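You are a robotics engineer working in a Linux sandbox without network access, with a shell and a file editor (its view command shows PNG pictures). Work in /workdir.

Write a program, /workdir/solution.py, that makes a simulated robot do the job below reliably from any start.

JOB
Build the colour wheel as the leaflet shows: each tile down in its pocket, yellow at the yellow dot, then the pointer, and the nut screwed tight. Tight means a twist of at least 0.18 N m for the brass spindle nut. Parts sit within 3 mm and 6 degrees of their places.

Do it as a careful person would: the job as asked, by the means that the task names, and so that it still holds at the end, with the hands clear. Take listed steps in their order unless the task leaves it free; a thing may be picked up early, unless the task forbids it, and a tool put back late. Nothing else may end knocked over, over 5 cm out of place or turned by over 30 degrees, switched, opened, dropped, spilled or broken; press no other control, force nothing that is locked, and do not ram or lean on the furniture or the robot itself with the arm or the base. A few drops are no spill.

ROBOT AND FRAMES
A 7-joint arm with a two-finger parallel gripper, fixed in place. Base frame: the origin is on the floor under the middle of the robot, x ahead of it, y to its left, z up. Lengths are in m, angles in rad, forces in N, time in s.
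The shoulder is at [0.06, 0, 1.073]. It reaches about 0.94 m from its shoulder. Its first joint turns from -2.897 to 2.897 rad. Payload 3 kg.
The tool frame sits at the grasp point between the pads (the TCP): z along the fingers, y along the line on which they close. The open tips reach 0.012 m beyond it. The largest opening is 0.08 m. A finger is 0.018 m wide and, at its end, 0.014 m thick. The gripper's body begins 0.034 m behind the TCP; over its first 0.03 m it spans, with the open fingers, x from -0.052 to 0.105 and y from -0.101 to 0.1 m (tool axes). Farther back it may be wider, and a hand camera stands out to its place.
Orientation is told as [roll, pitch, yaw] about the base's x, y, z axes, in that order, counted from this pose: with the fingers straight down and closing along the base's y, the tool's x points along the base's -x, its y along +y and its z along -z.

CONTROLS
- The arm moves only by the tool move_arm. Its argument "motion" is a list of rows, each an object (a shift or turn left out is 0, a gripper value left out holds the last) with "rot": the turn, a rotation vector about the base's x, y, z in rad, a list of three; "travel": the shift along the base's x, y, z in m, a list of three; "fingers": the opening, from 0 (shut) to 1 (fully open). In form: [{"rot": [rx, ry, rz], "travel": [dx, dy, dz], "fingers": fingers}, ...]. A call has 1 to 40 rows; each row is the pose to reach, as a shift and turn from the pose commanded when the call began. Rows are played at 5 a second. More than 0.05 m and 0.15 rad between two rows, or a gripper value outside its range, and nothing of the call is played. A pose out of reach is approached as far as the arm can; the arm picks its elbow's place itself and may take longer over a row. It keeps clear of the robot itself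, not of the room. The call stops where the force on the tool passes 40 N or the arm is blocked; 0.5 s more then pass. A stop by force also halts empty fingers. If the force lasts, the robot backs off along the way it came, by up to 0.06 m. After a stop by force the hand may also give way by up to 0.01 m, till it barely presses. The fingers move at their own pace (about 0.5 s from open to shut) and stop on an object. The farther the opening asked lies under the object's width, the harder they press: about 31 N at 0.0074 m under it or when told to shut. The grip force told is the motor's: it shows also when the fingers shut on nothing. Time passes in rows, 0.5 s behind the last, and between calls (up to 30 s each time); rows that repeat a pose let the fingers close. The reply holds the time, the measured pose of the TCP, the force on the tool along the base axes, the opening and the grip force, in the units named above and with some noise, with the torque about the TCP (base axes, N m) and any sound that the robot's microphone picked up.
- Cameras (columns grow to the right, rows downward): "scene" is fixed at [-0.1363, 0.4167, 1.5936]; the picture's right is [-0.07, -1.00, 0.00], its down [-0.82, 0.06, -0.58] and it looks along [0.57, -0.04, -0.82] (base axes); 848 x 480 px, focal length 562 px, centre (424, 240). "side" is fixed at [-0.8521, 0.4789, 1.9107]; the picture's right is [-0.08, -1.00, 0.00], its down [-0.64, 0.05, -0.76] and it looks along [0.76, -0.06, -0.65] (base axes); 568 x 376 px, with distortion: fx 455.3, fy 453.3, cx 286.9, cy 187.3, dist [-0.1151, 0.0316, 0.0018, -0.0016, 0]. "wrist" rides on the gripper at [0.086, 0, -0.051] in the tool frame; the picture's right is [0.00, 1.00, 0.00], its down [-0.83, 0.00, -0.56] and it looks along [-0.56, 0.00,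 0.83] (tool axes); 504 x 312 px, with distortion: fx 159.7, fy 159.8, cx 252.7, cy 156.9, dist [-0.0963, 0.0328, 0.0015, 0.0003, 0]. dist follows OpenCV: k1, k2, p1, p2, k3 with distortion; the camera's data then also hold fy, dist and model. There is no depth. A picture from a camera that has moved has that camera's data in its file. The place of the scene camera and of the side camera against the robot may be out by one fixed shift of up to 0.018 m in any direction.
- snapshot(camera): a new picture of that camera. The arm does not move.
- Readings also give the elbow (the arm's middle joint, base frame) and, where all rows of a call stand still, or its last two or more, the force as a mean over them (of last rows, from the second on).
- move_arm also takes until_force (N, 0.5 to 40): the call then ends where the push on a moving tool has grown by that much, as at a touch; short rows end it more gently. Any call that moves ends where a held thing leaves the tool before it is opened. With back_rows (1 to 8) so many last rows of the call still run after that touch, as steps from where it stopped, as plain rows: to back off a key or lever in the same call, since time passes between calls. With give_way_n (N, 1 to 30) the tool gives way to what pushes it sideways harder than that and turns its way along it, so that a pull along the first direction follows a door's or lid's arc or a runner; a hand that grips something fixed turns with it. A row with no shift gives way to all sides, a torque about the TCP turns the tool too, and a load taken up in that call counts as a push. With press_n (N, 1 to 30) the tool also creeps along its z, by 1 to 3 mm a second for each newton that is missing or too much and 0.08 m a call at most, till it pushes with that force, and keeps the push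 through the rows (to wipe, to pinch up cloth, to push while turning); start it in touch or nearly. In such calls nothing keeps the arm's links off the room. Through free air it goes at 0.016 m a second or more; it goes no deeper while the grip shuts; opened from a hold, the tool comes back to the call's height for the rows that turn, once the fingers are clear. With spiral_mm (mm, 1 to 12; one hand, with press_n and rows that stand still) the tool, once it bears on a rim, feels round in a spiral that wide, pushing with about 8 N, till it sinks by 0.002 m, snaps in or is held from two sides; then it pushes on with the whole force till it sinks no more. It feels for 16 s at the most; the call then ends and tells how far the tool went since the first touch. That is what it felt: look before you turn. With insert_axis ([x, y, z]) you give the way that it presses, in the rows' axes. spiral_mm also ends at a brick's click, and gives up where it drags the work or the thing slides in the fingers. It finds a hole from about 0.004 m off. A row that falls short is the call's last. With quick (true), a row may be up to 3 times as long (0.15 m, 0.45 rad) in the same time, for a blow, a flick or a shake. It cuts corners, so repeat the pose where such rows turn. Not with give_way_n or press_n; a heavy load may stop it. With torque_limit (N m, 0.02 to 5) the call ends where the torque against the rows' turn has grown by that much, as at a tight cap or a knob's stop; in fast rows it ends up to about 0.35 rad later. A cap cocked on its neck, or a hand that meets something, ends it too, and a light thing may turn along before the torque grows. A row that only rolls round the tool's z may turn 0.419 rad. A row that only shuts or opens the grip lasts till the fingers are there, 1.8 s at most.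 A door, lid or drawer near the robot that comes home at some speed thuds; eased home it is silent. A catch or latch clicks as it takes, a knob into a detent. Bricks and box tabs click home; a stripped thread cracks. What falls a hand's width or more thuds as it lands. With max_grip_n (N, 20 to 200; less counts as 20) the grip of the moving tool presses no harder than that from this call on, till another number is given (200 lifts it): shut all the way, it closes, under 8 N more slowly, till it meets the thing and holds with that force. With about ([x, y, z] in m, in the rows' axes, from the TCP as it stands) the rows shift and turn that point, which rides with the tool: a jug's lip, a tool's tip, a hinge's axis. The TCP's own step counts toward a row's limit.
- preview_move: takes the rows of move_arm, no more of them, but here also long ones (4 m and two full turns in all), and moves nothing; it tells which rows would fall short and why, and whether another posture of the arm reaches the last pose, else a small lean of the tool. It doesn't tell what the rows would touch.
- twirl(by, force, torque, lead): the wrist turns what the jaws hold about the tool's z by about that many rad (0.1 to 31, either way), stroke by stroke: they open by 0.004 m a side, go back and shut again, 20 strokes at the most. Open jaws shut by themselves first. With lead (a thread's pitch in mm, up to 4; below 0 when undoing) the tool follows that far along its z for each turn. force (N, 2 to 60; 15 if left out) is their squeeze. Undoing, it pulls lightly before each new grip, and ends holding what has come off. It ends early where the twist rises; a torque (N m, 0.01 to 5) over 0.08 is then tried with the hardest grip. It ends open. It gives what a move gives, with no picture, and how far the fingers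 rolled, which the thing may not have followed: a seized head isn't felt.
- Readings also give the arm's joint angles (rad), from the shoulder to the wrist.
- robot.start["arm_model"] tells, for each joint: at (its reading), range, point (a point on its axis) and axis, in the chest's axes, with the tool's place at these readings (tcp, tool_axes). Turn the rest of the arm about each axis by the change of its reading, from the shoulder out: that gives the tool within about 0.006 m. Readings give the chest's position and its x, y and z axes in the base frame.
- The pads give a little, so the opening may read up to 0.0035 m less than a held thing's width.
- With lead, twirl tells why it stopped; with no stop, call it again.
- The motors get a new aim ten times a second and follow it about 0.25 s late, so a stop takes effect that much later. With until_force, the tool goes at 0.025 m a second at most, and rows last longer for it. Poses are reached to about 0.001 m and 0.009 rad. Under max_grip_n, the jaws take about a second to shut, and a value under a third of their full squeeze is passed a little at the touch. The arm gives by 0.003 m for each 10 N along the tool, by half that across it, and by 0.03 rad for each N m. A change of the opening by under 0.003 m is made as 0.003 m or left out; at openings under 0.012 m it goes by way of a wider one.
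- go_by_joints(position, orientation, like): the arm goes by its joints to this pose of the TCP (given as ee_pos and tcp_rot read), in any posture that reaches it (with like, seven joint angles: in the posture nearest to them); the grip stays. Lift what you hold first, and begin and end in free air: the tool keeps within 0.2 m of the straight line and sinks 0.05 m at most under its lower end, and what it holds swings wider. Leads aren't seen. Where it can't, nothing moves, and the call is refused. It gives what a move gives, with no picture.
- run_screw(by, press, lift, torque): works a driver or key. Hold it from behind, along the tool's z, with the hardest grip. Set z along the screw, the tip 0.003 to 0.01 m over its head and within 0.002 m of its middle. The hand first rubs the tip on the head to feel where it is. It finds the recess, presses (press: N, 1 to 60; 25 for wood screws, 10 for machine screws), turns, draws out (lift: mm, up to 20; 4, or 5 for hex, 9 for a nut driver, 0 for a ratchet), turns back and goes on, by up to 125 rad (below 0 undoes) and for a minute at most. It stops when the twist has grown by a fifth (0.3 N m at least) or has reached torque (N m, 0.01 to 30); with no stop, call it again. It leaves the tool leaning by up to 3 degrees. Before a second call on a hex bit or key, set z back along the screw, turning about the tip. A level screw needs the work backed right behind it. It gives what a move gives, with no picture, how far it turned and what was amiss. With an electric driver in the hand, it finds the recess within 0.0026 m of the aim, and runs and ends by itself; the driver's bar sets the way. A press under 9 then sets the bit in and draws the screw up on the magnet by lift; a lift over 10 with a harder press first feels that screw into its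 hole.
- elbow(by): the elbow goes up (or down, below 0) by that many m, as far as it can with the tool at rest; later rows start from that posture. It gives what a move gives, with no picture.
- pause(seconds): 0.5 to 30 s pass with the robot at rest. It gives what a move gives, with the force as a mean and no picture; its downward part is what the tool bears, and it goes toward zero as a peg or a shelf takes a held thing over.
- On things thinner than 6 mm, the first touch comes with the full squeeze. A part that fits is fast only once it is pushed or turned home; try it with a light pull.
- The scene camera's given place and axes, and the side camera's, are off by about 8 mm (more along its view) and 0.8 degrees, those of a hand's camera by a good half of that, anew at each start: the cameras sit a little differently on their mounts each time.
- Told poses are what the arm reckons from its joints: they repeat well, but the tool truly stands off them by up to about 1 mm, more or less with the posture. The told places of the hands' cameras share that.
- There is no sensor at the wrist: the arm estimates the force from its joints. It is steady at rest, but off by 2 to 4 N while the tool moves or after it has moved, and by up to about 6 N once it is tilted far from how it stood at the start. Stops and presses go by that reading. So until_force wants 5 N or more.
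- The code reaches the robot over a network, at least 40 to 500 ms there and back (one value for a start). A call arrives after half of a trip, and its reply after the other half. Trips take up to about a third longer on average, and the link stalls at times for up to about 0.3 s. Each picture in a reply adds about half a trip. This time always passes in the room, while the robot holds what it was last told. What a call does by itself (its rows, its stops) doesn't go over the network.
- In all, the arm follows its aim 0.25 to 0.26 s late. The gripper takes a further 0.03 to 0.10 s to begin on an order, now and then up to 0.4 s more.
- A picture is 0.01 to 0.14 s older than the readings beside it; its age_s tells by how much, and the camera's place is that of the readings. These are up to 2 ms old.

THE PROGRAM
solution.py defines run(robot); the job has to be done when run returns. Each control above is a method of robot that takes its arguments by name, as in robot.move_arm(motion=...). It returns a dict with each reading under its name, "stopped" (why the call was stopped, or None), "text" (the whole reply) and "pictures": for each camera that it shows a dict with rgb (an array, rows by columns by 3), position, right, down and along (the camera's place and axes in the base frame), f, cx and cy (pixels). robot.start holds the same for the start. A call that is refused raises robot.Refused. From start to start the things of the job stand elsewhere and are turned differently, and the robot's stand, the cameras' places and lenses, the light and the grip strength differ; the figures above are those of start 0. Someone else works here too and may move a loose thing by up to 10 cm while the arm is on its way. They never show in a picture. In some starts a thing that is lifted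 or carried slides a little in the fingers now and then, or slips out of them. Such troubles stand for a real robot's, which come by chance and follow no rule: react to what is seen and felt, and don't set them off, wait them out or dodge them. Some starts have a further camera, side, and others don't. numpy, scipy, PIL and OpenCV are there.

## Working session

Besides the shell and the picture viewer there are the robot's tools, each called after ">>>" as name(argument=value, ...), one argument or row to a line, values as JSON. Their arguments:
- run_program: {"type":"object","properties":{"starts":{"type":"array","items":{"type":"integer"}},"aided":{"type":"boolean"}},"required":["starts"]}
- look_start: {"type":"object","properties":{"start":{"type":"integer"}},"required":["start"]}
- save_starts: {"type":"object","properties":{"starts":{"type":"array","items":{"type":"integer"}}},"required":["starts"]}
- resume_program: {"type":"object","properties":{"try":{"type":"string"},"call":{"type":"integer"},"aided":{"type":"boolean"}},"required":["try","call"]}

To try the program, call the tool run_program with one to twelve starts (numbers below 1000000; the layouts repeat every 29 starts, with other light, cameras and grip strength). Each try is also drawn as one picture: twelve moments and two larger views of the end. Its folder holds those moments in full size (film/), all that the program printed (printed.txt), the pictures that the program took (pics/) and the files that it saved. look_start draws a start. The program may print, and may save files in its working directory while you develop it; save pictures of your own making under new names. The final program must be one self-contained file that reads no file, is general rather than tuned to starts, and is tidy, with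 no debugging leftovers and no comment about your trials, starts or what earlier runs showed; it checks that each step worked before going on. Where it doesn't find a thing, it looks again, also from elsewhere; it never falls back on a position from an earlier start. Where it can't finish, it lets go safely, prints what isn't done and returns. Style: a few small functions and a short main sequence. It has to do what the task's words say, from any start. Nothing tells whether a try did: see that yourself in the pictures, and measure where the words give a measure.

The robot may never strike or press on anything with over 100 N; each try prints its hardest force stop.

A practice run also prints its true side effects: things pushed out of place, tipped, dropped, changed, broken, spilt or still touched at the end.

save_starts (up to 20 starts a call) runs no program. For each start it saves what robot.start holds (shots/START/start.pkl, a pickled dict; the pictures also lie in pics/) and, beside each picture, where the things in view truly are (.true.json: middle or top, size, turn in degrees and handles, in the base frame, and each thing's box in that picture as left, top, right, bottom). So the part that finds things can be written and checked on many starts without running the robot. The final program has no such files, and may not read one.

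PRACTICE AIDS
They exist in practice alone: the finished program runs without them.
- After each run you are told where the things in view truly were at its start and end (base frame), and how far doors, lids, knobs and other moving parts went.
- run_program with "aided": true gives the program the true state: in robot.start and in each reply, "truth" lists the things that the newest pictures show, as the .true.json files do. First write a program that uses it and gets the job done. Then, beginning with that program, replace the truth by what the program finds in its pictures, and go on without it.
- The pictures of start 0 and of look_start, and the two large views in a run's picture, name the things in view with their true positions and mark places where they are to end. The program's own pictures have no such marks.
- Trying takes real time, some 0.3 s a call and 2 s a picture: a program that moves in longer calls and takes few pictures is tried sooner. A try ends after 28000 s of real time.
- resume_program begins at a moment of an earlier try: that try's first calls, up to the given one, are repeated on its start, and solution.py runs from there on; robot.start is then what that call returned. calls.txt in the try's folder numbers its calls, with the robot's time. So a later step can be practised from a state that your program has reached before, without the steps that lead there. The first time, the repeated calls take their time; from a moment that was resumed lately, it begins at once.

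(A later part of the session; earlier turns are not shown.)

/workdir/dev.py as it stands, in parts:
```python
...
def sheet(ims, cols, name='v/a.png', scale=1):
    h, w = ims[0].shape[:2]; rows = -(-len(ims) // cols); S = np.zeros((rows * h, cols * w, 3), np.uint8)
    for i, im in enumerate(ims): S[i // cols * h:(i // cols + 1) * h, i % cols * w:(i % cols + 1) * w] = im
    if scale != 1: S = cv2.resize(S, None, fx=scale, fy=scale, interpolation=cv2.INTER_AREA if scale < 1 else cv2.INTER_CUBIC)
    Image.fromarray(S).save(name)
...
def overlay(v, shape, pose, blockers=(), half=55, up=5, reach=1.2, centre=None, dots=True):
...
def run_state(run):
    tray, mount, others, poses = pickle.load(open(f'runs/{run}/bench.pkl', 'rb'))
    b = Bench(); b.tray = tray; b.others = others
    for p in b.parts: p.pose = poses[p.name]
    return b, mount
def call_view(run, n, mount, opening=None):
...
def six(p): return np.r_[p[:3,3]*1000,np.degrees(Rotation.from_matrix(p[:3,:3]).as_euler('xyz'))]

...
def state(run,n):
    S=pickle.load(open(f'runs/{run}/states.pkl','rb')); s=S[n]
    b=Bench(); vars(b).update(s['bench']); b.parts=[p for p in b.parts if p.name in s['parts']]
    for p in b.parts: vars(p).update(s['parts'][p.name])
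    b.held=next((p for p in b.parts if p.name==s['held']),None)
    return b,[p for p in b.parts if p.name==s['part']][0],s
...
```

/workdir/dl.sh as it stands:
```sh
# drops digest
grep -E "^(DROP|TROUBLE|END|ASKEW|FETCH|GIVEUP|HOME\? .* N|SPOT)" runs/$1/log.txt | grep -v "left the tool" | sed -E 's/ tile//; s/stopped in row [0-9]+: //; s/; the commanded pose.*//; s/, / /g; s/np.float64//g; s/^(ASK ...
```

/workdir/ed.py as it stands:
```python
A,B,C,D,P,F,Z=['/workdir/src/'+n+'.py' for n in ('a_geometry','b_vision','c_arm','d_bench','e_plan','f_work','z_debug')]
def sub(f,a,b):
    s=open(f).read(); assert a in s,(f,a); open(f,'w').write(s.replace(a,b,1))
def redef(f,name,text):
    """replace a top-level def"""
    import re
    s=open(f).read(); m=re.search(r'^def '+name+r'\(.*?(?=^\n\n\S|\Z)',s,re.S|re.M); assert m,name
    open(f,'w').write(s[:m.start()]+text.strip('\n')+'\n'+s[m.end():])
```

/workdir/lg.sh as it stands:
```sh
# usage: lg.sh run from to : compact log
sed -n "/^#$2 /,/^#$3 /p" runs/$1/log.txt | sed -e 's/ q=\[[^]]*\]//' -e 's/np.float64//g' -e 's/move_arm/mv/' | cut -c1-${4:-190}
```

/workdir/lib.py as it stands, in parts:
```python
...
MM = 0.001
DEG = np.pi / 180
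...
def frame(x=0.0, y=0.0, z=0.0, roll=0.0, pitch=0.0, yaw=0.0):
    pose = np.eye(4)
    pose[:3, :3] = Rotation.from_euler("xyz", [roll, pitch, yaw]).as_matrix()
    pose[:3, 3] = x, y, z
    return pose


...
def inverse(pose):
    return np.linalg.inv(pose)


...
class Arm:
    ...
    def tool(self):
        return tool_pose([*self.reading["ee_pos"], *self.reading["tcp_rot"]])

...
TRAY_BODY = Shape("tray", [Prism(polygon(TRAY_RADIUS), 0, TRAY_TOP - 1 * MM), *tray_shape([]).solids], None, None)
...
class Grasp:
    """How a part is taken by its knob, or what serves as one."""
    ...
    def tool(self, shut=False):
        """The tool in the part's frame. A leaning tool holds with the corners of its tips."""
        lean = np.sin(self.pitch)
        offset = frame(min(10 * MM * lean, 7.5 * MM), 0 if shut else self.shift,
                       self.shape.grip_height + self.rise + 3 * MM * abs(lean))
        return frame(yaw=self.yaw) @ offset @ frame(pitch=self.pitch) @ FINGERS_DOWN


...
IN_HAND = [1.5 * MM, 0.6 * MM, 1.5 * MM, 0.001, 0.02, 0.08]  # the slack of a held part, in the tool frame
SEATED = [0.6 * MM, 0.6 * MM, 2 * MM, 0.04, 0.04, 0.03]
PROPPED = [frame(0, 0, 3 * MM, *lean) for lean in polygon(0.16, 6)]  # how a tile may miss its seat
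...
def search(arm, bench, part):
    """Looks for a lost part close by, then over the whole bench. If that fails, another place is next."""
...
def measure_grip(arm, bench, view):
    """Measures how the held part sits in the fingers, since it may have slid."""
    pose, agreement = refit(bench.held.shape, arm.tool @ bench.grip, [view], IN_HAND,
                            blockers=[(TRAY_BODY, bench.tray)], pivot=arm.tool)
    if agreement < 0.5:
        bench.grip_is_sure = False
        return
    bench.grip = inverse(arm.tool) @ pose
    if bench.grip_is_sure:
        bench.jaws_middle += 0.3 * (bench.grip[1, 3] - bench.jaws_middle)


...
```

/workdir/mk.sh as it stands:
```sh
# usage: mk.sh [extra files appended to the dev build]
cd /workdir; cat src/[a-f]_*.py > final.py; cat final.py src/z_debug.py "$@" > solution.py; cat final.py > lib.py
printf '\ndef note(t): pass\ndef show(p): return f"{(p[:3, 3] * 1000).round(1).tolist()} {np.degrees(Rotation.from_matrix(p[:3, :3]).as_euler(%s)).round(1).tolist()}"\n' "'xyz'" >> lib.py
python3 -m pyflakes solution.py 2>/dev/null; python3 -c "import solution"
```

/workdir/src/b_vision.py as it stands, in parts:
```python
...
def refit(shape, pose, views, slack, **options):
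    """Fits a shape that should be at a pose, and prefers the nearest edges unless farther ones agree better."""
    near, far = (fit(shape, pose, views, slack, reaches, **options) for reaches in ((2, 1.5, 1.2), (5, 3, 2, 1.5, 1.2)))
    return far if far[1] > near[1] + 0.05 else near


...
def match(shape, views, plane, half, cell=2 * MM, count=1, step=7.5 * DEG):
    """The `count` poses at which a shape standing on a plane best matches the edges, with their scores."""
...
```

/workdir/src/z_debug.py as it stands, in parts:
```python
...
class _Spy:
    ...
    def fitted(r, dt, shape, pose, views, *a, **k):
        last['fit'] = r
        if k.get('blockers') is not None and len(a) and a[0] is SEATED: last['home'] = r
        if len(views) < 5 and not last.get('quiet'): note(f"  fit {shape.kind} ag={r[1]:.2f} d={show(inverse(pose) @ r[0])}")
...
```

```bash
cd /workdir; for r in 34 36 37; do echo "== $r"; sh dl.sh 024_start$r 900; echo; done
```

```text
== 34
T has moved | 
DROP violet ring at [-52.0 87.2 57.3] [-0.2 0.0 -179.3] | HOME? N 0.68 [-0.3 -0.1 -3.7] [1.4 -3.2 -0.5] | 
DROP red ring at [-49.9 85.2 57.6] [-0.2 0.0 -120.1] | HOME? N 0.42 [0.1 -0.9 0.7] [-0.9 -0.5 0.2] | ASKEW [-47.3 147.9 22.7] [-179.6 52.2 124.7] 10s | FETCH r=0.413 ('Pinch' 120 0 0 0.016 0 [2.2 0.0]) 2.3s | SPOT [498.7 90.0 740.3] [0.0 0.0 110.1] 2.3s | FETCH r=0.619 ('Grasp' 180 0 0 0.024 0 [0.0 0.0]) 0.2s | SPOT [638.8 210.3 740.3] [0.0 0.0 -67.0] 32.0s | FETCH pointer r=0.824 ('Grasp' 337 -30 0 0.024 0 [-0.5 0.0]) 8.9s | SPOT [678.9 -449.9 740.3] [0.0 0.0 50.6] 1.7s | END real 950s cpu 213s | 

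== 36
T has moved | 
DROP yellow kite at [23.6 -78.7 38.6] [-0.1 -0.0 -8.9] | TROUBLE the arm did not get there (out of reach) | T has shifted in the fingers | SPOT [557.8 318.6 740.3] [0.0 0.0 28.6] 2.4s | 
DROP violet triangle at [-58.0 -28.7 42.1] [0.0 0.1 -164.2] | HOME? N 0.56 [-0.6 0.3 -2.0] [3.7 0.6 0.8] | ASKEW [-69.3 -36.3 29.0] [0.6 -1.4 -144.4] 10s | FETCH r=0.508 ('Grasp' 322 1 0 0.016 0 [0.0 0.0]) 11.8s | SPOT [517.9 278.3 740.3] [0.0 0.0 -114.0] 2.6s | FETCH r=0.847 ('Grasp' 337 40 0 0.024 0 [0.7 0.0]) 8.6s | SPOT [275.9 734.7 740.3] [0.0 0.0 -124.7] 2.1s | FETCH r=0.848 ('Grasp' 75 -30 0 0.024 0 [-0.5 0.0]) 7.9s | SPOT [176.6 754.9 740.3] [0.0 0.0 47.0] 1.9s | 
DROP vermilion ring at [67.3 47.5 56.9] [-0.1 0.0 92.1] | HOME? N 0.60 [-0.2 0.3 -4.1] [0.4 0.1 -0.1] | ASKEW [64.5 124.9 17.8] [-5.0 89.1 42.8] 10s | FETCH r=0.661 ('Pinch' 90 -10 0 0.016 0.005 [4.6 0.0]) 1.4s | SPOT [335.9 573.4 740.3] [0.0 0.0 94.6] 0.6s | ASKEW [16.6 164.0 18.2] [8.7 89.3 60.9] 10s | FETCH r=0.628 ('Pinch' 98 20 0 0.016 0.005 [-1.2 0.0]) 1.5s | FETCH r=0.830 ('Grasp' 232 50 0 0.024 0 [0.9 0.0]) 8.5s | SPOT [335.9 713.4 740.3] [0.0 0.0 -40.1] 0.2s | 
DROP pointer at [7.9 -20.9 93.0] [-0.0 0.2 0.1] | HOME? pointer N 0.35 [0.1 0.2 -1.2] [0.2 2.5 0.5] | ASKEW pointer [35.1 -64.3 42.7] [17.7 9.7 4.8] 16s | FETCH pointer r=0.606 ('Grasp' 120 20 0 0.016 0 [0.4 0.0]) 7.9s | SPOT [595.7 333.8 740.3] [0.0 0.0 37.4] 2.4s | HOME? pointer N 0.44 [-0.0 0.1 0.4] [3.0 -2.0 -1.6] | TROUBLE the pointer does not seem to sit right | HOME? pointer N 0.48 [0.2 -0.7 1.8] [0.2 -0.5 -3.8] | FETCH pointer r=0.574 ('Grasp' 15 0 0 0.016 0 [0.0 0.0]) 7.7s | SPOT [535.7 273.7 740.3] [0.0 0.0 17.4] 3.1s | END real 1176s cpu 302s | 

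== 37

DROP orange triangle at [25.7 -139.0 47.6] [0.1 -0.2 -41.9] | 
DROP orange ring at [35.2 105.7 62.2] [0.0 0.2 -11.3] | HOME? N 0.62 [-0.0 0.6 -4.0] [-2.2 0.7 -1.2] | ASKEW [-3.6 140.5 25.0] [-179.7 -48.4 62.2] 9s | FETCH r=0.589 ('Pinch' 120 0 0 0.016 0.005 [4.0 0.2]) 1.3s | SPOT [314.0 582.5 740.0] [0.0 0.0 173.6] 7.2s | ASKEW [16.7 232.4 24.1] [179.3 -48.1 116.8] 10s | FETCH r=0.635 ('Pinch' 345 -10 0 0.016 0 [2.1 0.1]) 2.1s | SPOT [174.0 522.5 740.0] [0.0 0.0 19.0] 2.3s | 
DROP violet ring at [-79.6 44.9 37.7] [0.1 0.4 -169.2] | HOME? N 0.71 [-0.1 -0.1 -3.8] [-0.4 -3.5 -0.1] | ASKEW [-59.7 71.2 28.8] [1.6 -1.4 -171.6] 10s | FETCH r=0.522 ('Grasp' 120 2 0 0.016 0 [0.0 0.0]) 14.6s | SPOT [313.9 362.7 740.0] [0.0 0.0 -123.6] 2.2s | 
DROP pointer at [28.5 -64.0 68.3] [0.1 -0.0 -31.9] | HOME? pointer N 0.35 [-0.0 0.2 -1.3] [0.5 0.1 0.3] | ASKEW pointer [67.0 -129.8 13.5] [26.6 14.6 -24.0] 17s | FETCH pointer r=0.656 ('Grasp' 150 20 0 0.016 0 [0.3 0.0]) 5.1s | SPOT [633.1 278.4 740.0] [0.0 0.0 14.8] 2.8s | END real 1067s cpu 252s | 
```

```bash
cd /workdir; grep -h "^HOME? pointer" runs/02[2-4]*/log.txt | cut -c1-90 | awk '{printf "%s %s; ", $3,$4}'; echo; grep -n "pointer" runs/024_start36/log.txt | grep -v "fit pointer\|seen pointer" | cut -c1-150; grep -c "seen ring" runs/021_start27/log.txt runs/018_start0/log.txt
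```

```text
Y 0.69; Y 0.73; Y 0.68; Y 0.73; Y 0.84; N 0.34; Y 0.66; Y 0.73; N 0.35; Y 0.69; N 0.37; Y 0.79; N 0.31; Y 0.77; Y 0.75; N 0.35; N 0.44; N 0.48; Y 0.73; N 0.35; Y 0.67; 
962:STATE 522 pointer try 2
963:PLAN pointer [807.3, 331.9, 740.3] [0.0, 0.0, 59.4] (60, 0.028) 0.4s
975:PICKED pointer [60.0, 0.0] 0.028 w=0.0195
981:DROP pointer at [7.9, -20.9, 93.0] [-0.0, 0.2, 0.1]
985:STATE 538 pointer try 3
1023:HOME? pointer N 0.35 [0.1, 0.2, -1.2] [0.2, 2.5, 0.5]
1024:ASKEW pointer [35.1, -64.3, 42.7] [17.7, 9.7, 4.8] 16s
1077:STATE 552 pointer try 5
1078:FETCH pointer r=0.606 ('Grasp', 120, 20, 0, 0.016, 0, [0.4, 0.0]) 7.9s
1085:PICKED pointer [120.0, 20.0] 0 w=0.0201
1086:PLAN pointer [595.7, 333.8, 740.3] [0.0, 0.0, 37.4] (330, 0) 2.4s
1094:STATE 564 pointer try 6
1095:PLAN pointer [595.7, 333.8, 740.3] [0.0, 0.0, 37.4] (330, 0) 2.3s
1109:PICKED pointer [330.0, 0.0] 0 w=0.0201
1115:GRIP pointer 0.52 [0.2, 0.4, -0.4] [-0.0, -0.2, 0.2]
1157:HOME? pointer N 0.44 [-0.0, 0.1, 0.4] [3.0, -2.0, -1.6]
1158:TROUBLE the pointer does not seem to sit right
1160:STATE 591 pointer try 7
1197:HOME? pointer N 0.48 [0.2, -0.7, 1.8] [0.2, -0.5, -3.8]
1250:STATE 604 pointer try 9
1251:FETCH pointer r=0.574 ('Grasp', 15, 0, 0, 0.016, 0, [0.0, 0.0]) 7.7s
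1258:PICKED pointer [15.0, 0.0] 0 w=0.0201
1259:PLAN pointer [535.7, 273.7, 740.3] [0.0, 0.0, 17.4] (90, 0) 3.0s
1267:STATE 616 pointer try 10
1268:PLAN pointer [535.7, 273.7, 740.3] [0.0, 0.0, 17.4] (90, 0) 2.6s
1279:PICKED pointer [90.0, 0.0] 0 w=0.021
1285:GRIP pointer 0.76 [-0.2, -0.0, -0.7] [0.0, -0.2, -0.7]
1327:HOME? pointer Y 0.73 [-0.5, -0.1, 0.0] [0.0, -0.5, -0.7]
runs/021_start27/log.txt:17
runs/018_start0/log.txt:13
```

```bash
cd /workdir; sed -n '1095,1160p' runs/024_start36/log.txt | grep -v "^  fit pointer" | sed -e 's/ q=\[[^]]*\]//' | cut -c1-200 | head -40; cat > t81.py <<'E'
from dev import *
run='024_start36'
b,part,s=state(run,591)
L=open(f'runs/{run}/log.txt').read().split('\n')
ns=[int(x.split()[0][1:]) for x in L[1094:1200] if 'snap wrist' in x]; print(ns)
ims=[]
for n in ns[:6]:
    v=call_view(run,n,s['mount']); pose=b.tray@part.seat
    ims.append(overlay(v,part.shape,pose,half=80,up=3,dots=False))
sheet(ims,3)
E
rm -f v/a.png; python3 t81.py
```

```text
PLAN pointer [595.7, 333.8, 740.3] [0.0, 0.0, 37.4] (330, 0) 2.3s
#565 move_arm 1  t=1126.8 p=[0.5929, 0.3354, 0.8281] r=[-0.012, 0.344, 2.744] F=[0.0, 0.7, -1.7] Tz=-0.1 w=0.0441  
#566 move_arm 11  t=1129.7 p=[0.5941, 0.3347, 0.8292] r=[-0.007, 0.171, 1.429] F=[-2.1, 0.9, -0.9] Tz=0.08 w=0.0441  
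#567 move_arm 11  t=1132.6 p=[0.5954, 0.3335, 0.8283] r=[-0.005, -0.002, 0.124] F=[-1.0, -0.6, 0.6] Tz=-0.04 w=0.0441  
#568 elbow 0 {'by': 0.1} t=1134.0 p=[0.5962, 0.334, 0.8288] r=[-0.002, -0.002, 0.127] F=[-1.2, -1.5, 0.7] Tz=0.04 w=0.0441  {'out of reach, approached as far as the arm can': 'row 1'}
#569 move_arm 1  t=1134.9 p=[0.5953, 0.3334, 0.8281] r=[0.0, -0.002, 0.127] F=[-1.0, -1.2, 1.1] Tz=0.17 w=0.0441  
#570 move_arm 1  t=1135.8 p=[0.5956, 0.3333, 0.8179] r=[-0.002, -0.002, 0.127] F=[-2.0, -2.1, 2.4] Tz=0.07 w=0.0441  
#571 snap wrist
#572 move_arm 1 {'until_force': 8} t=1138.0 p=[0.5962, 0.3328, 0.7879] r=[-0.002, -0.002, 0.127] F=[-1.1, -0.3, 0.5] Tz=0.02 w=0.0441  
#573 move_arm 1 {'until_force': 8} t=1140.0 p=[0.5958, 0.3334, 0.7583] r=[-0.002, -0.002, 0.127] F=[-2.1, -0.1, 0.7] Tz=0.17 w=0.0441  
#574 move_arm 1  t=1141.6 p=[0.5958, 0.3333, 0.7583] r=[-0.002, -0.002, 0.127] F=[-2.1, -0.2, 0.6] Tz=0.17 w=0.0201  
#575 move_arm 3  t=1142.9 p=[0.5955, 0.3333, 0.8185] r=[-0.002, -0.002, 0.127] F=[-0.7, 1.4, -1.0] Tz=-0.13 w=0.0201  
PICKED pointer [330.0, 0.0] 0 w=0.0201
#576 move_arm 1  t=1144.0 p=[0.5953, 0.3333, 0.8513] r=[-0.002, -0.002, 0.127] F=[-1.5, -0.3, -0.8] Tz=0.13 w=0.0201  
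#577 move_arm 8  t=1147.5 p=[0.4348, 0.4325, 0.8517] r=[0.0, 0.0, 0.22] F=[-0.2, 0.8, 0.0] Tz=0.05 w=0.0195  
#578 snap wrist
GRIP pointer 0.52 [0.2, 0.4, -0.4] [-0.0, -0.2, 0.2]
  fit tray ag=0.79 d=[0.4, -0.1, 0.0] [0.0, 0.0, -0.1]
  fit tray ag=0.79 d=[-0.0, -0.0, -0.0] [0.0, 0.0, -0.0]
#579 move_arm 1  t=1148.8 p=[0.4362, 0.4323, 0.8485] r=[0.0, 0.0, 0.22] F=[-1.4, 0.7, 0.7] Tz=0.01 w=0.0195  
#580 move_arm 1  t=1149.7 p=[0.4363, 0.4324, 0.8434] r=[0.0, -0.001, 0.22] F=[-1.7, 1.0, 0.5] Tz=0.05 w=0.0195  
#581 move_arm 4  t=1151.2 p=[0.4357, 0.4323, 0.8356] r=[-0.002, 0.0, 0.22] F=[-0.8, 0.9, 0.2] Tz=0.03 w=0.0195  
#582 move_arm 3  t=1152.5 p=[0.4359, 0.4324, 0.8314] r=[0.0, 0.0, 0.22] F=[-1.0, 0.2, -0.4] Tz=-0.06 w=0.0195  
#583 move_arm 3  t=1153.8 p=[0.4357, 0.4327, 0.8276] r=[0.0, 0.0, 0.22] F=[-1.1, 0.2, 0.2] Tz=-0.04 w=0.0195  
#584 move_arm 3  t=1155.1 p=[0.4356, 0.4327, 0.8237] r=[0.0, 0.0, 0.22] F=[-0.6, 0.0, 0.9] Tz=0.11 w=0.0195  
#585 move_arm 3  t=1156.4 p=[0.4354, 0.4325, 0.8194] r=[-0.002, 0.0, 0.22] F=[-0.3, 0.5, 0.5] Tz=0.06 w=0.0195  
#586 move_arm 3  t=1157.7 p=[0.4357, 0.4324, 0.8161] r=[0.0, 0.0, 0.22] F=[-0.9, 0.4, 1.0] Tz=0.13 w=0.0195  
#587 move_arm 3  t=1159.0 p=[0.436, 0.4327, 0.8124] r=[0.0, 0.0, 0.22] F=[-2.2, 0.2, 3.4] Tz=0.14 w=0.0195  
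#588 move_arm 1  t=1159.9 p=[0.436, 0.4326, 0.8102] r=[0.0, -0.001, 0.22] F=[-1.4, 0.5, -0.1] Tz=0.1 w=0.0297  
#589 move_arm 3  t=1161.2 p=[0.4355, 0.4326, 0.8505] r=[0.0, -0.001, 0.22] F=[-2.5, 1.8, -1.9] Tz=0.13 w=0.0297  
#590 snap wrist
  fit tray ag=0.77 d=[-0.2, -0.0, 0.1] [0.0, 0.0, 0.1]
  fit tray ag=0.77 d=[-0.0, 0.0, -0.0] [0.0, 0.0, 0.0]
HOME? pointer N 0.44 [-0.0, 0.1, 0.4] [3.0, -2.0, -1.6]
TROUBLE the pointer does not seem to sit right
#591 move_arm 1  t=1163.3 p=[0.4356, 0.4327, 0.8652] r=[0.0, -0.001, 0.22] F=[-1.7, 0.3, -1.8] Tz=0.01 w=0.0297  
STATE 591 pointer try 7
[571, 578, 590, 594, 596, 598, 600]
```

View /workdir/v/a.png

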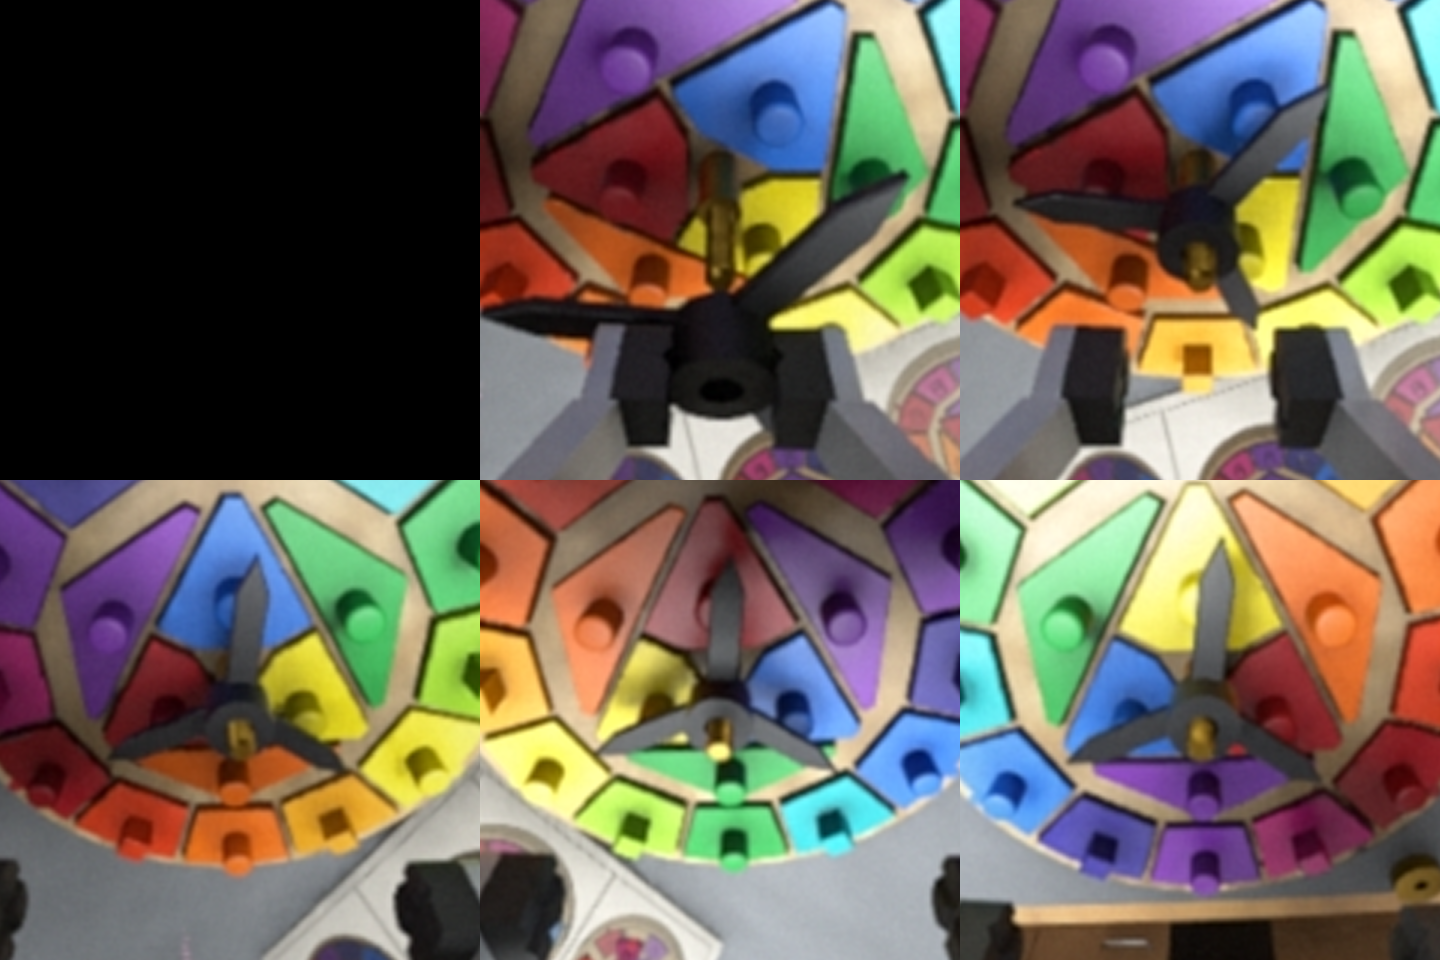

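```bash
cd /workdir; grep -h "^GRIP" runs/0{19,2}*/log.txt | awk '{k=($2=="pointer"||$2=="nut")?$2:$3; a=($2=="pointer"||$2=="nut")?$3:$5; print k,a}' | sort -k1,1 -k2,2n | awk '{n[$1]++; v[$1]=v[$1]" "$2} END{for(k in n){split(v[k],a," "); printf "%s n=%d: ",k,n[k]; for(i=1;i<=8;i++) printf "%s ",a[i]; print "... med",a[int(n[k]/2)]}}'
cat > t82.py <<'E'
from dev import *
run='024_start36'
b,part,s=state(run,564)
v=call_view(run,578,s['mount'])
grip=inverse(Grasp(part.shape,330*DEG,0,0,0,0).tool(True))
for yaw in (0,-0.12,0.12,-0.24,0.24):
    p0=v.tool@grip
    pose,ag=refit(part.shape,p0@frame(yaw=yaw),[v],IN_HAND,blockers=[(TRAY_BODY,b.tray)],pivot=v.tool)
    print(yaw,round(ag,2),six(inverse(p0)@pose).round(1))
E
python3 t82.py
```

```text
nut n=17: 0.76 0.80 0.83 0.83 0.86 0.86 0.86 0.87 ... med 0.87
kite n=67: 0.47 0.50 0.60 0.61 0.66 0.66 0.68 0.68 ... med 0.84
ring n=250: 0.53 0.55 0.55 0.56 0.56 0.56 0.57 0.59 ... med 0.85
pointer n=23: 0.44 0.52 0.55 0.56 0.57 0.61 0.62 0.64 ... med 0.68
triangle n=66: 0.62 0.65 0.66 0.67 0.68 0.68 0.69 0.69 ... med 0.84
0 0.55 [ 0.3  0.2  0.9 -0.1 -0.2 -0.5]
-0.12 0.75 [ 0.7 -0.   0.8  0.2  0.4 -5.6]
0.12 0.37 [ 0.5 -0.   0.8  0.   0.   8.4]
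-0.24 0.47 [  0.2   0.1   1.   -0.1  -0.3 -12.3]
0.24 0.47 [ 0.6  0.1  0.8 -0.1 -0.1 13.6]
```

```bash
cd /workdir; cat > t83.py <<'E'
from dev import *
import re
for f in sorted(glob.glob('runs/019*/log.txt')+glob.glob('runs/02*/log.txt')):
    run=f.split('/')[1]; L=open(f).read().split('\n')
    if not os.path.exists(f'runs/{run}/bench.pkl'): continue
    b,m=run_state(run); P={p.name:p for p in b.parts}
    for i,l in enumerate(L):
        if l.startswith('PICKED'): yaw=float(re.search(r'\[([-\d.]+),',l)[1])
        if 'snap wrist' in l: n=int(l.split()[0][1:])
        if l.startswith('GRIP'):
            name,ag=re.match(r'GRIP (.*?) ([\d.]+) \[',l).groups()
            if float(ag)<0.63:
                part=P[name]; v=call_view(run,n,m); p0=v.tool@inverse(Grasp(part.shape,yaw*DEG,0,0,0,0).tool(True))
                res=[refit(part.shape,p0@frame(yaw=y),[v],IN_HAND,blockers=[(TRAY_BODY,b.tray)],pivot=v.tool) for y in (0,-0.12,0.12,-0.24,0.24)]
                k=int(np.argmax([r[1] for r in res]))
                nxt=next(x for x in L[i:] if x.startswith(('HOME','TROUBLE')))
                sp=any(x.startswith('SPIRAL') for x in L[i:L.index(nxt,i)])
                print(run,n,name[:14],ag,'|',round(res[0][1],2),six(inverse(p0)@res[0][0]).round(1)[[0,1,2,5]],'|',k,round(res[k][1],2),six(inverse(p0)@res[k][0]).round(1)[[0,1,2,5]] if k else '','sp' if sp else '',re.sub(r' \[.*','',nxt)[-8:])
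E
python3 t83.py
```

```text
019_start17 271 magenta ring t 0.55 | 0.48 [ 0.2  0.1  0.1 -1.2] | 2 0.54 [ 0.8 -0.2  0.3  0.2]  e Y 0.92
019_start19 163 orange ring ti 0.56 | 0.66 [-0.1 -0.2  0.5 -0.5] | 0 0.66  sp e Y 0.90
019_start19 280 magenta ring t 0.59 | 0.84 [ 1.1  0.1  1.6 -0. ] | 0 0.84   e Y 0.83
019_start22 107 green triangle 0.62 | 0.62 [-0.7  0.4 -0.5 -0.1] | 2 0.62 [-0.7  0.4 -0.5 -0. ]  e Y 0.87
019_start23 272 indigo ring ti 0.53 | 0.21 [-0.4 -0.1  0.2  3.1] | 4 0.38 [-0.2  0.   0.7 15.6] sp e N 0.78
019_start45 378 pointer 0.57 | 0.55 [-2.7  0.2  1.8  0.1] | 1 0.6 [-2.3  0.4  1.4 -0.2] sp r Y 0.77
020_start25 1078 pointer 0.56 | 0.53 [-0.9 -0.2  0.1  1.2] | 0 0.53  sp r N 0.44
022_start50 163 orange ring ti 0.56 | 0.67 [ 0.1 -0.1  0.1 -0. ] | 0 0.67   e Y 0.85
022_start51 211 violet ring ti 0.62 | 0.78 [-0.4 -0.3  0.5 -0. ] | 2 0.88 [-0.5 -0.3  0.5  0.1]  e Y 0.69
022_start51 285 magenta ring t 0.56 | 0.56 [ 0.3 -0.1  0.1 -2.4] | 3 0.56 [ 0.3  0.1  0.  -2.9]  e Y 0.70
022_start53 158 orange ring ti 0.57 | 0.58 [ 2.6  0.5 -0.8  0.9] | 2 0.63 [ 2.4  0.8 -0.8  2.2] sp e Y 0.82
022_start53 435 pointer 0.44 | 0.45 [-0.7  0.5  0.  -1.3] | 1 0.59 [ 0.4 -1.8  1.3 -7.3]   fingers
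022_start53 461 pointer 0.61 | 0.64 [-0.7  0.1  1.3 -0.2] | 1 0.69 [ 0.6  0.5  0.9 -1.5] sp r Y 0.84
023_start30 263 blue ring tile 0.60 | 0.97 [-0.1  0.3  0.8  0.1] | 1 0.97 [-0.1  0.4  0.8 -0. ]  e Y 0.95
023_start31 72 yellow kite ti 0.60 | 0.71 [ 0.3  0.5  0.7 -0.3] | 1 0.83 [ 0.3  0.4  0.8 -0.7]  e Y 0.89
023_start31 187 orange ring ti 0.55 | 0.61 [-0.5  0.   0.3 -0.1] | 0 0.61  sp e Y 0.87
023_start31 357 magenta ring t 0.59 | 0.59 [ 0.6 -0.1  0.5 -1.6] | 0 0.59   e Y 0.81
023_start32 78 yellow kite ti 0.61 | 0.62 [ 0.1 -0.   0.3  0.5] | 2 0.63 [-0.1  0.   0.4  0.9]  e Y 0.89
023_start32 236 yellow ring ti 0.61 | 0.71 [-0.2  0.4  1.2  0.7] | 1 0.72 [-0.3  0.4  1.4  0.2] sp e Y 0.88
023_start32 405 magenta ring t 0.60 | 0.67 [0.5 0.1 0.5 0.7] | 0 0.67   e Y 0.69
023_start33 486 pointer 0.55 | 0.58 [ 0.2  0.3  0.3 -0.1] | 0 0.58   r Y 0.77
024_start36 76 yellow kite ti 0.50 | 0.31 [-0.6 -0.2  0.2 -1.2] | 2 0.49 [0.2 0.3 0.7 9.1]  f reach)
024_start36 84 yellow kite ti 0.47 | 0.39 [-0.6 -0.   0.3  0.2] | 2 0.47 [ 0.9  0.1 -0.1 10.1]   fingers
024_start36 578 pointer 0.52 | 0.55 [ 0.3  0.2  0.9 -0.5] | 1 0.75 [ 0.7 -0.   0.8 -5.6]  r N 0.44
024_start37 531 pointer 0.62 | 0.69 [ 0.9  1.2 -0.3  0.3] | 0 0.69   r Y 0.67
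```

```bash
cd /workdir; sh lg.sh 019_start23 262 284 170 | grep -v "fit tray"; cat > t84.py <<'E'
from dev import *
import re
ims=[]
for run,n,name in (('019_start23',272,'indigo ring tile'),('019_start17',271,'magenta ring tile'),('022_start51',285,'magenta ring tile'),('022_start53',158,'orange ring tile'),('022_start53',435,'pointer'),('020_start25',1078,'pointer')):
    b,m=run_state(run); part={p.name:p for p in b.parts}[name]
    for l in open(f'runs/{run}/log.txt'):
        if l.startswith('PICKED'): yaw=float(re.search(r'\[([-\d.]+),',l)[1])
        if l.startswith(f'#{n} '): break
    v=call_view(run,n,m); p0=v.tool@inverse(Grasp(part.shape,yaw*DEG,0,0,0,0).tool(True))
    ims.append(overlay(v,part.shape,p0,half=75,up=3))
sheet(ims,3)
E
rm -f v/a.png; python3 t84.py
```

```text
#262 mv 3  t=468.2 p=[0.6026, 0.2035, 0.8283] r=[0.002, 0.009, -0.944] F=[1.7, 2.2, -1.0] Tz=-0.01 w=0.0225  
#263 snap wrist
  fit ring ag=0.96 d=[-0.2, -0.1, -0.4] [0.5, 0.5, 0.4]
HOME? red ring tile Y 0.96 [-0.2, -0.1, -0.4] [0.5, 0.5, 0.4]
PLAN indigo ring tile [346.7, 353.8, 740.1] [0.0, 0.0, -56.2] (180, 0) 0.2s
#264 mv 12  t=472.0 p=[0.4691, 0.2818, 0.8274] r=[-0.002, 0.007, 0.677] F=[0.9, -0.3, -0.6] Tz=-0.11 w=0.0355  
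#265 mv 11  t=474.9 p=[0.3468, 0.3538, 0.8269] r=[0.002, 0.002, 2.164] F=[0.8, -0.3, 1.2] Tz=-0.12 w=0.0355  
#266 snap wrist
  fit ring ag=0.90 d=[0.5, 0.2, 0.0] [0.0, 0.0, 0.1]
  fit ring ag=0.90 d=[0.5, 0.2, 0.0] [0.0, 0.0, 0.1]
#267 mv 1 {'until_force': 8} t=477.2 p=[0.3473, 0.3538, 0.7973] r=[0.002, 0.002, 2.162] F=[0.2, -0.7, 0.3] Tz=0.0 w=0.0355  
#268 mv 1 {'until_force': 8} t=479.1 p=[0.3476, 0.3535, 0.7666] r=[0.002, 0.002, 2.162] F=[0.1, 1.3, 1.2] Tz=-0.06 w=0.0355  
#269 mv 1  t=480.2 p=[0.3476, 0.3535, 0.7669] r=[0.002, 0.002, 2.162] F=[-0.3, 1.3, 1.5] Tz=-0.05 w=0.0111  
#270 mv 3  t=481.5 p=[0.347, 0.3529, 0.8268] r=[0.002, 0.002, 2.161] F=[0.1, -0.4, 0.0] Tz=-0.12 w=0.0111  
PICKED indigo ring tile [180.0, 0.0] 0 w=0.0111
#271 mv 14  t=485.2 p=[0.4878, 0.2681, 0.8293] r=[0.002, 0.003, 0.27] F=[-1.1, -0.7, 0.4] Tz=-0.12 w=0.0109  
#272 snap wrist
  fit ring ag=0.30 d=[0.1, -0.0, 1.0] [0.0, -0.1, -0.6]
  fit ring ag=0.53 d=[-1.7, -0.1, 1.3] [-0.0, 0.0, 0.4]
GRIP indigo ring tile 0.53 [-1.7, 0.1, -1.3] [0.0, -0.0, -0.4]
#273 mv 1  t=486.5 p=[0.4855, 0.2677, 0.825] r=[0.002, 0.002, 0.264] F=[-0.4, 0.4, -1.2] Tz=-0.03 w=0.0109  
#274 mv 2  t=487.6 p=[0.4857, 0.2677, 0.8003] r=[0.002, 0.003, 0.265] F=[1.0, 0.5, 3.6] Tz=-0.01 w=0.0109  
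#275 mv 4  t=489.1 p=[0.4885, 0.2684, 0.7979] r=[0.003, -0.002, 0.265] F=[2.8, -0.6, 13.5] Tz=0.07 w=0.0109  
SPIRAL stopped in row 5: it sank and bears again, or is held from two sides; the commanded pose is now the measured one
#276 mv 5 {'press_n': 8, 'spiral_mm': 3} t=499.4 p=[0.4891, 0.2667, 0.7967] r=[0.006, -0.007, 0.267] F=[-1.2, -0.7, 0.7] Tz=-0.05 w=0.0109 STOP stopped in row 5: it sank 
#277 mv 1  t=500.5 p=[0.4891, 0.2667, 0.7967] r=[0.006, -0.007, 0.267] F=[-1.1, -0.7, 0.1] Tz=-0.04 w=0.021  
#278 mv 3  t=501.8 p=[0.4891, 0.2666, 0.8371] r=[0.006, -0.007, 0.267] F=[-0.2, -0.7, -0.6] Tz=-0.07 w=0.021  
#279 snap wrist
  fit ring ag=0.78 d=[-0.2, 0.7, 3.4] [-2.1, -0.7, 0.7]
HOME? indigo ring tile N 0.78 [-0.2, 0.7, 3.4] [-2.1, -0.7, 0.7]
TROUBLE the indigo ring tile does not seem to sit right
#280 mv 2  t=503.4 p=[0.4888, 0.2666, 0.8648] r=[0.006, -0.007, 0.267] F=[-1.0, -0.2, -0.9] Tz=-0.1 w=0.021  
#281 mv 1  t=504.8 p=[0.4892, 0.2667, 0.8802] r=[0.006, -0.007, 0.267] F=[-0.2, -0.6, -1.1] Tz=-0.07 w=0.08  
#282 mv 7  t=506.9 p=[0.4828, 0.2617, 0.8796] r=[0.002, -0.002, -0.651] F=[0.6, 0.7, 0.5] Tz=-0.03 w=0.08  
#283 snap wrist
#284 mv 16  t=511.3 p=[0.483, 0.2618, 0.8795] r=[0.004, 0.002, 1.456] F=[-0.3, -1.5, 0.0] Tz=-0.02 w=0.08  
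```

View /workdir/v/a.png

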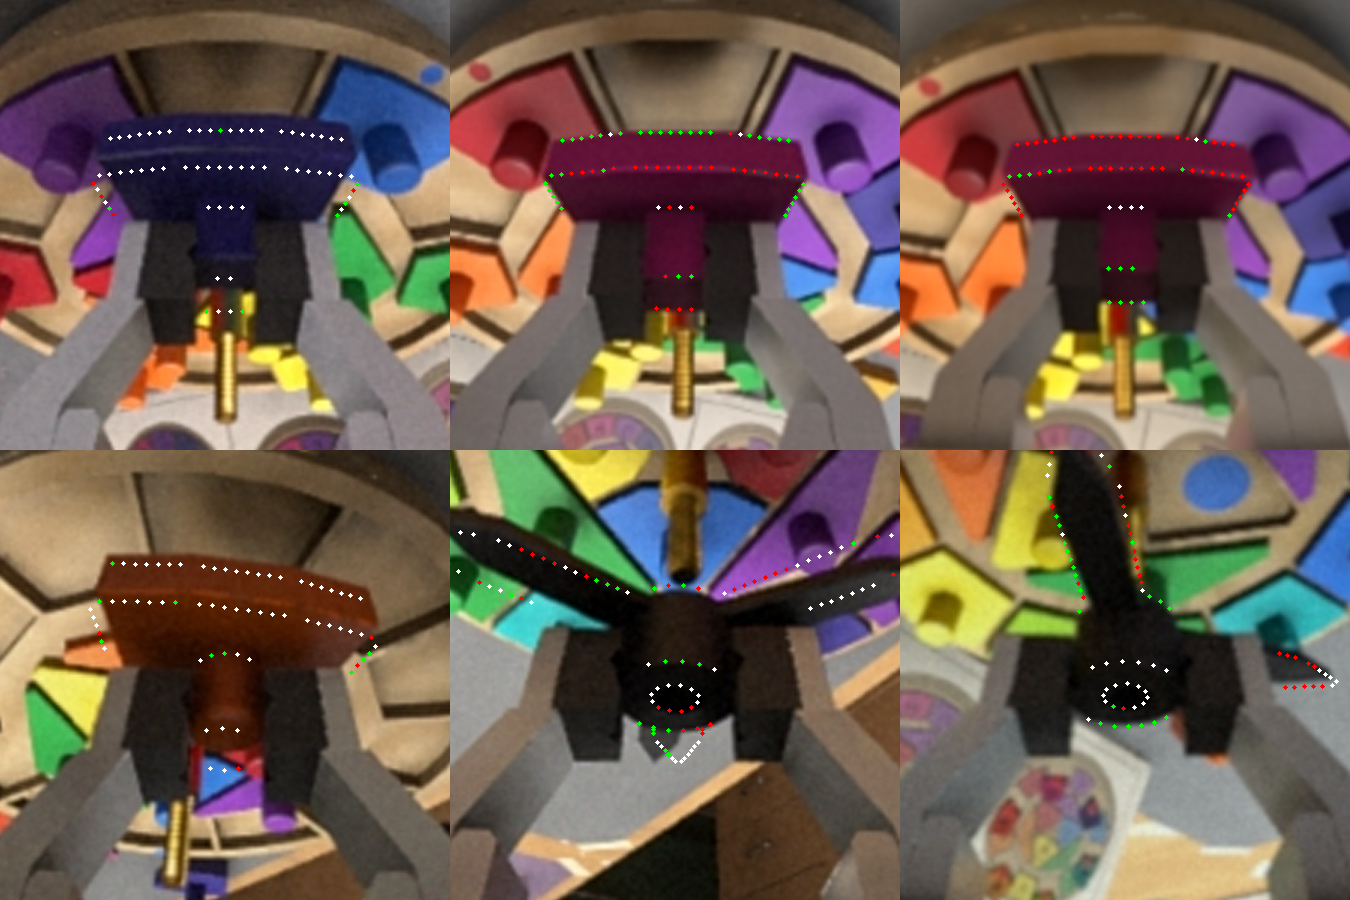

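```bash
cd /workdir; cat > t83.py <<'E'
from dev import *
import re
SL=[frame(z=z*MM,yaw=y) for z in (0,-4) for y in (0,-0.12,0.12)]
tot=0
for f in sorted(glob.glob('runs/019*/log.txt')+glob.glob('runs/02*/log.txt')):
    run=f.split('/')[1]; L=open(f).read().split('\n')
    if not os.path.exists(f'runs/{run}/bench.pkl'): continue
    b,m=run_state(run); P={p.name:p for p in b.parts}
    for i,l in enumerate(L):
        if l.startswith('PICKED'): yaw=float(re.search(r'\[([-\d.]+),',l)[1])
        if 'snap wrist' in l: n=int(l.split()[0][1:])
        if l.startswith('GRIP'):
            name,ag=re.match(r'GRIP (.*?) ([\d.]+) \[',l).groups()
            part=P[name]; v=call_view(run,n,m); p0=v.tool@inverse(Grasp(part.shape,yaw*DEG,0,0,0,0).tool(True))
            res=[refit(part.shape,p0,[v],IN_HAND,blockers=[(TRAY_BODY,b.tray)],pivot=v.tool)]; tot+=1
            if res[0][1]>0.75: continue
            res+=[refit(part.shape,p0@s,[v],IN_HAND,blockers=[(TRAY_BODY,b.tray)],pivot=v.tool) for s in SL[1:]]
            k=int(np.argmax([r[1]+0.08*(j==0) for j,r in enumerate(res)]))
            nxt=next(x for x in L[i:] if x.startswith(('HOME','TROUBLE')))
            sp=any(x.startswith('SPIRAL') for x in L[i:L.index(nxt,i)])
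            T=lambda r: ((inverse(v.tool)@r)[:3,3]*1000-(inverse(v.tool)@p0)[:3,3]*1000).round(1).tolist()+[round(six(inverse(p0)@r)[5],1).item()]
            if k: print(run,n,name[:14],ag,'|',round(res[0][1],2),T(res[0][0]),'|',k,round(res[k][1],2),T(res[k][0]),'sp' if sp else '',re.sub(r' \[.*','',nxt)[-8:],flush=True)
print(tot)
E
timeout 550 python3 t83.py
```

```text
019_start17 174 yellow ring ti 0.81 | 0.66 [1.1, 0.2, -0.8, -3.8] | 2 0.76 [1.3, 0.2, -0.9, -2.8]  e Y 0.86
019_start17 271 magenta ring t 0.55 | 0.48 [0.2, -0.1, -0.1, -1.2] | 5 0.68 [0.5, 0.2, -0.0, 0.3]  e Y 0.92
019_start18 321 amber ring til 0.86 | 0.51 [0.5, 0.3, -0.0, -0.8] | 5 0.88 [0.3, 0.1, 4.9, 0.7] sp e Y 0.89
019_start19 163 orange ring ti 0.56 | 0.66 [0.2, -0.1, -0.5, -0.5] | 4 0.76 [-1.7, -0.2, 1.8, -0.5] sp e Y 0.90
019_start20 335 teal ring tile 0.71 | 0.73 [-0.1, 0.7, -2.0, -0.6] | 4 0.93 [0.3, 0.8, 6.8, -0.4] sp e Y 0.98
019_start22 254 red ring tile 0.72 | 0.69 [0.5, 0.3, -0.4, 0.5] | 4 0.77 [-2.0, -0.1, 3.0, 1.1] sp e Y 0.93
019_start23 188 yellow ring ti 0.68 | 0.65 [0.9, -0.0, -0.4, 0.6] | 4 0.73 [-1.1, -0.2, 1.8, -0.1] sp e Y 0.87
019_start23 272 indigo ring ti 0.53 | 0.21 [-0.4, 0.1, -0.2, 3.1] | 4 0.88 [0.8, 0.1, 4.6, -0.0] sp e N 0.78
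019_start23 439 pointer 0.65 | 0.57 [0.7, 0.2, -0.8, 0.2] | 1 0.71 [-0.8, 0.2, -0.3, -0.9] sp r Y 0.78
019_start45 273 magenta ring t 0.75 | 0.67 [0.9, -0.0, -0.7, -1.9] | 2 0.77 [1.9, 0.0, -1.2, -0.1] sp e Y 0.77
022_start46 190 yellow ring ti 0.75 | 0.58 [1.5, -0.1, -0.3, 0.8] | 5 0.81 [-0.4, -0.5, 1.9, 0.6] sp e Y 0.88
022_start46 295 magenta ring t 0.78 | 0.57 [0.7, -0.2, -0.9, 0.1] | 2 0.68 [0.3, -0.3, -0.6, 1.5] sp e Y 0.80
022_start50 163 orange ring ti 0.56 | 0.67 [-0.0, -0.1, -0.1, -0.0] | 5 0.81 [-0.4, -0.2, 0.3, 0.4]  e Y 0.85
022_start51 285 magenta ring t 0.56 | 0.56 [0.3, 0.1, -0.1, -2.4] | 5 0.74 [-1.3, -0.3, 2.5, 0.1]  e Y 0.70
022_start53 87 red kite tile 0.74 | 0.75 [0.1, 0.2, -0.4, 2.8] | 5 0.84 [-1.5, -0.1, 1.9, 3.7] sp e Y 0.88
022_start53 158 orange ring ti 0.57 | 0.58 [2.6, -0.0, 0.8, 0.9] | 5 0.9 [-0.0, 0.5, 3.6, 0.8] sp e Y 0.82
022_start53 179 yellow ring ti 0.87 | 0.67 [0.8, 0.3, 0.1, 0.9] | 5 0.87 [0.4, 0.3, 0.4, 0.3] sp e Y 0.86
022_start53 228 red ring tile 0.66 | 0.63 [1.5, 0.2, -1.0, -1.9] | 2 0.87 [1.4, 0.5, -0.9, 0.3] sp e Y 0.88
022_start53 435 pointer 0.44 | 0.45 [-0.7, 0.4, -0.0, -1.3] | 1 0.59 [1.8, 0.5, -1.3, -7.3]   fingers
023_start31 72 yellow kite ti 0.60 | 0.71 [-0.3, 0.5, -0.7, -0.3] | 1 0.83 [-0.3, 0.4, -0.8, -0.7]  e Y 0.89
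023_start31 187 orange ring ti 0.55 | 0.61 [0.4, 0.3, -0.3, -0.1] | 3 0.7 [0.1, 0.3, -0.0, -0.2] sp e Y 0.87
023_start31 357 magenta ring t 0.59 | 0.59 [0.6, 0.1, -0.5, -1.6] | 5 0.79 [-0.6, -0.4, 1.3, -0.2]  e Y 0.81
023_start33 230 yellow ring ti 0.68 | 0.62 [-0.0, 0.3, -0.3, -0.3] | 1 0.71 [-0.2, 0.3, -0.2, -0.6]  e Y 0.81
024_start35 201 orange ring ti 0.66 | 0.67 [0.3, 0.1, -0.2, -0.1] | 4 0.82 [0.0, 0.1, 0.0, -0.2]  e Y 0.70
024_start35 241 violet ring ti 0.88 | 0.64 [0.5, 0.3, -0.2, 0.0] | 5 0.89 [-1.1, -0.3, 1.6, 0.3] sp e Y 0.81
024_start36 76 yellow kite ti 0.50 | 0.31 [0.6, -0.2, -0.2, -1.2] | 5 0.74 [2.0, 0.5, 6.3, 9.2]  f reach)
024_start36 84 yellow kite ti 0.47 | 0.39 [0.6, -0.0, -0.3, 0.2] | 5 0.91 [1.0, 0.3, 7.8, 9.4]   fingers
024_start36 578 pointer 0.52 | 0.55 [-0.2, 0.4, -0.9, -0.5] | 1 0.75 [-0.6, 0.4, -0.8, -5.6]  r N 0.44
024_start37 432 lime ring tile 0.75 | 0.74 [0.3, 0.2, 0.2, 0.4] | 2 0.83 [0.6, 0.2, -0.1, 0.8]  e Y 1.00
423
```

```bash
cd /workdir; cat > e15.py <<'E'
from ed import *
sub(F,'''    pose, agreement = refit(bench.held.shape, arm.tool @ bench.grip, [view], IN_HAND,
                            blockers=[(TRAY_BODY, bench.tray)], pivot=arm.tool)
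''','''    fits = [refit(bench.held.shape, arm.tool @ bench.grip @ slide, [view], IN_HAND,
                  blockers=[(TRAY_BODY, bench.tray)], pivot=arm.tool) for slide in SLIDES]
    pose, agreement = max(fits, key=lambda fitted: fitted[1] + (0.08 + (fitted[1] > 0.8)) * (fitted is fits[0]))
''')
sub(F,'''SEATED = [''','''SLIDES = [frame(z=z * MM, yaw=yaw) for z in (0, -4, -8) for yaw in (0, -0.12, 0.12)]
SEATED = [''')
E
python3 e15.py; sh mk.sh
```

```text
(no output)
```

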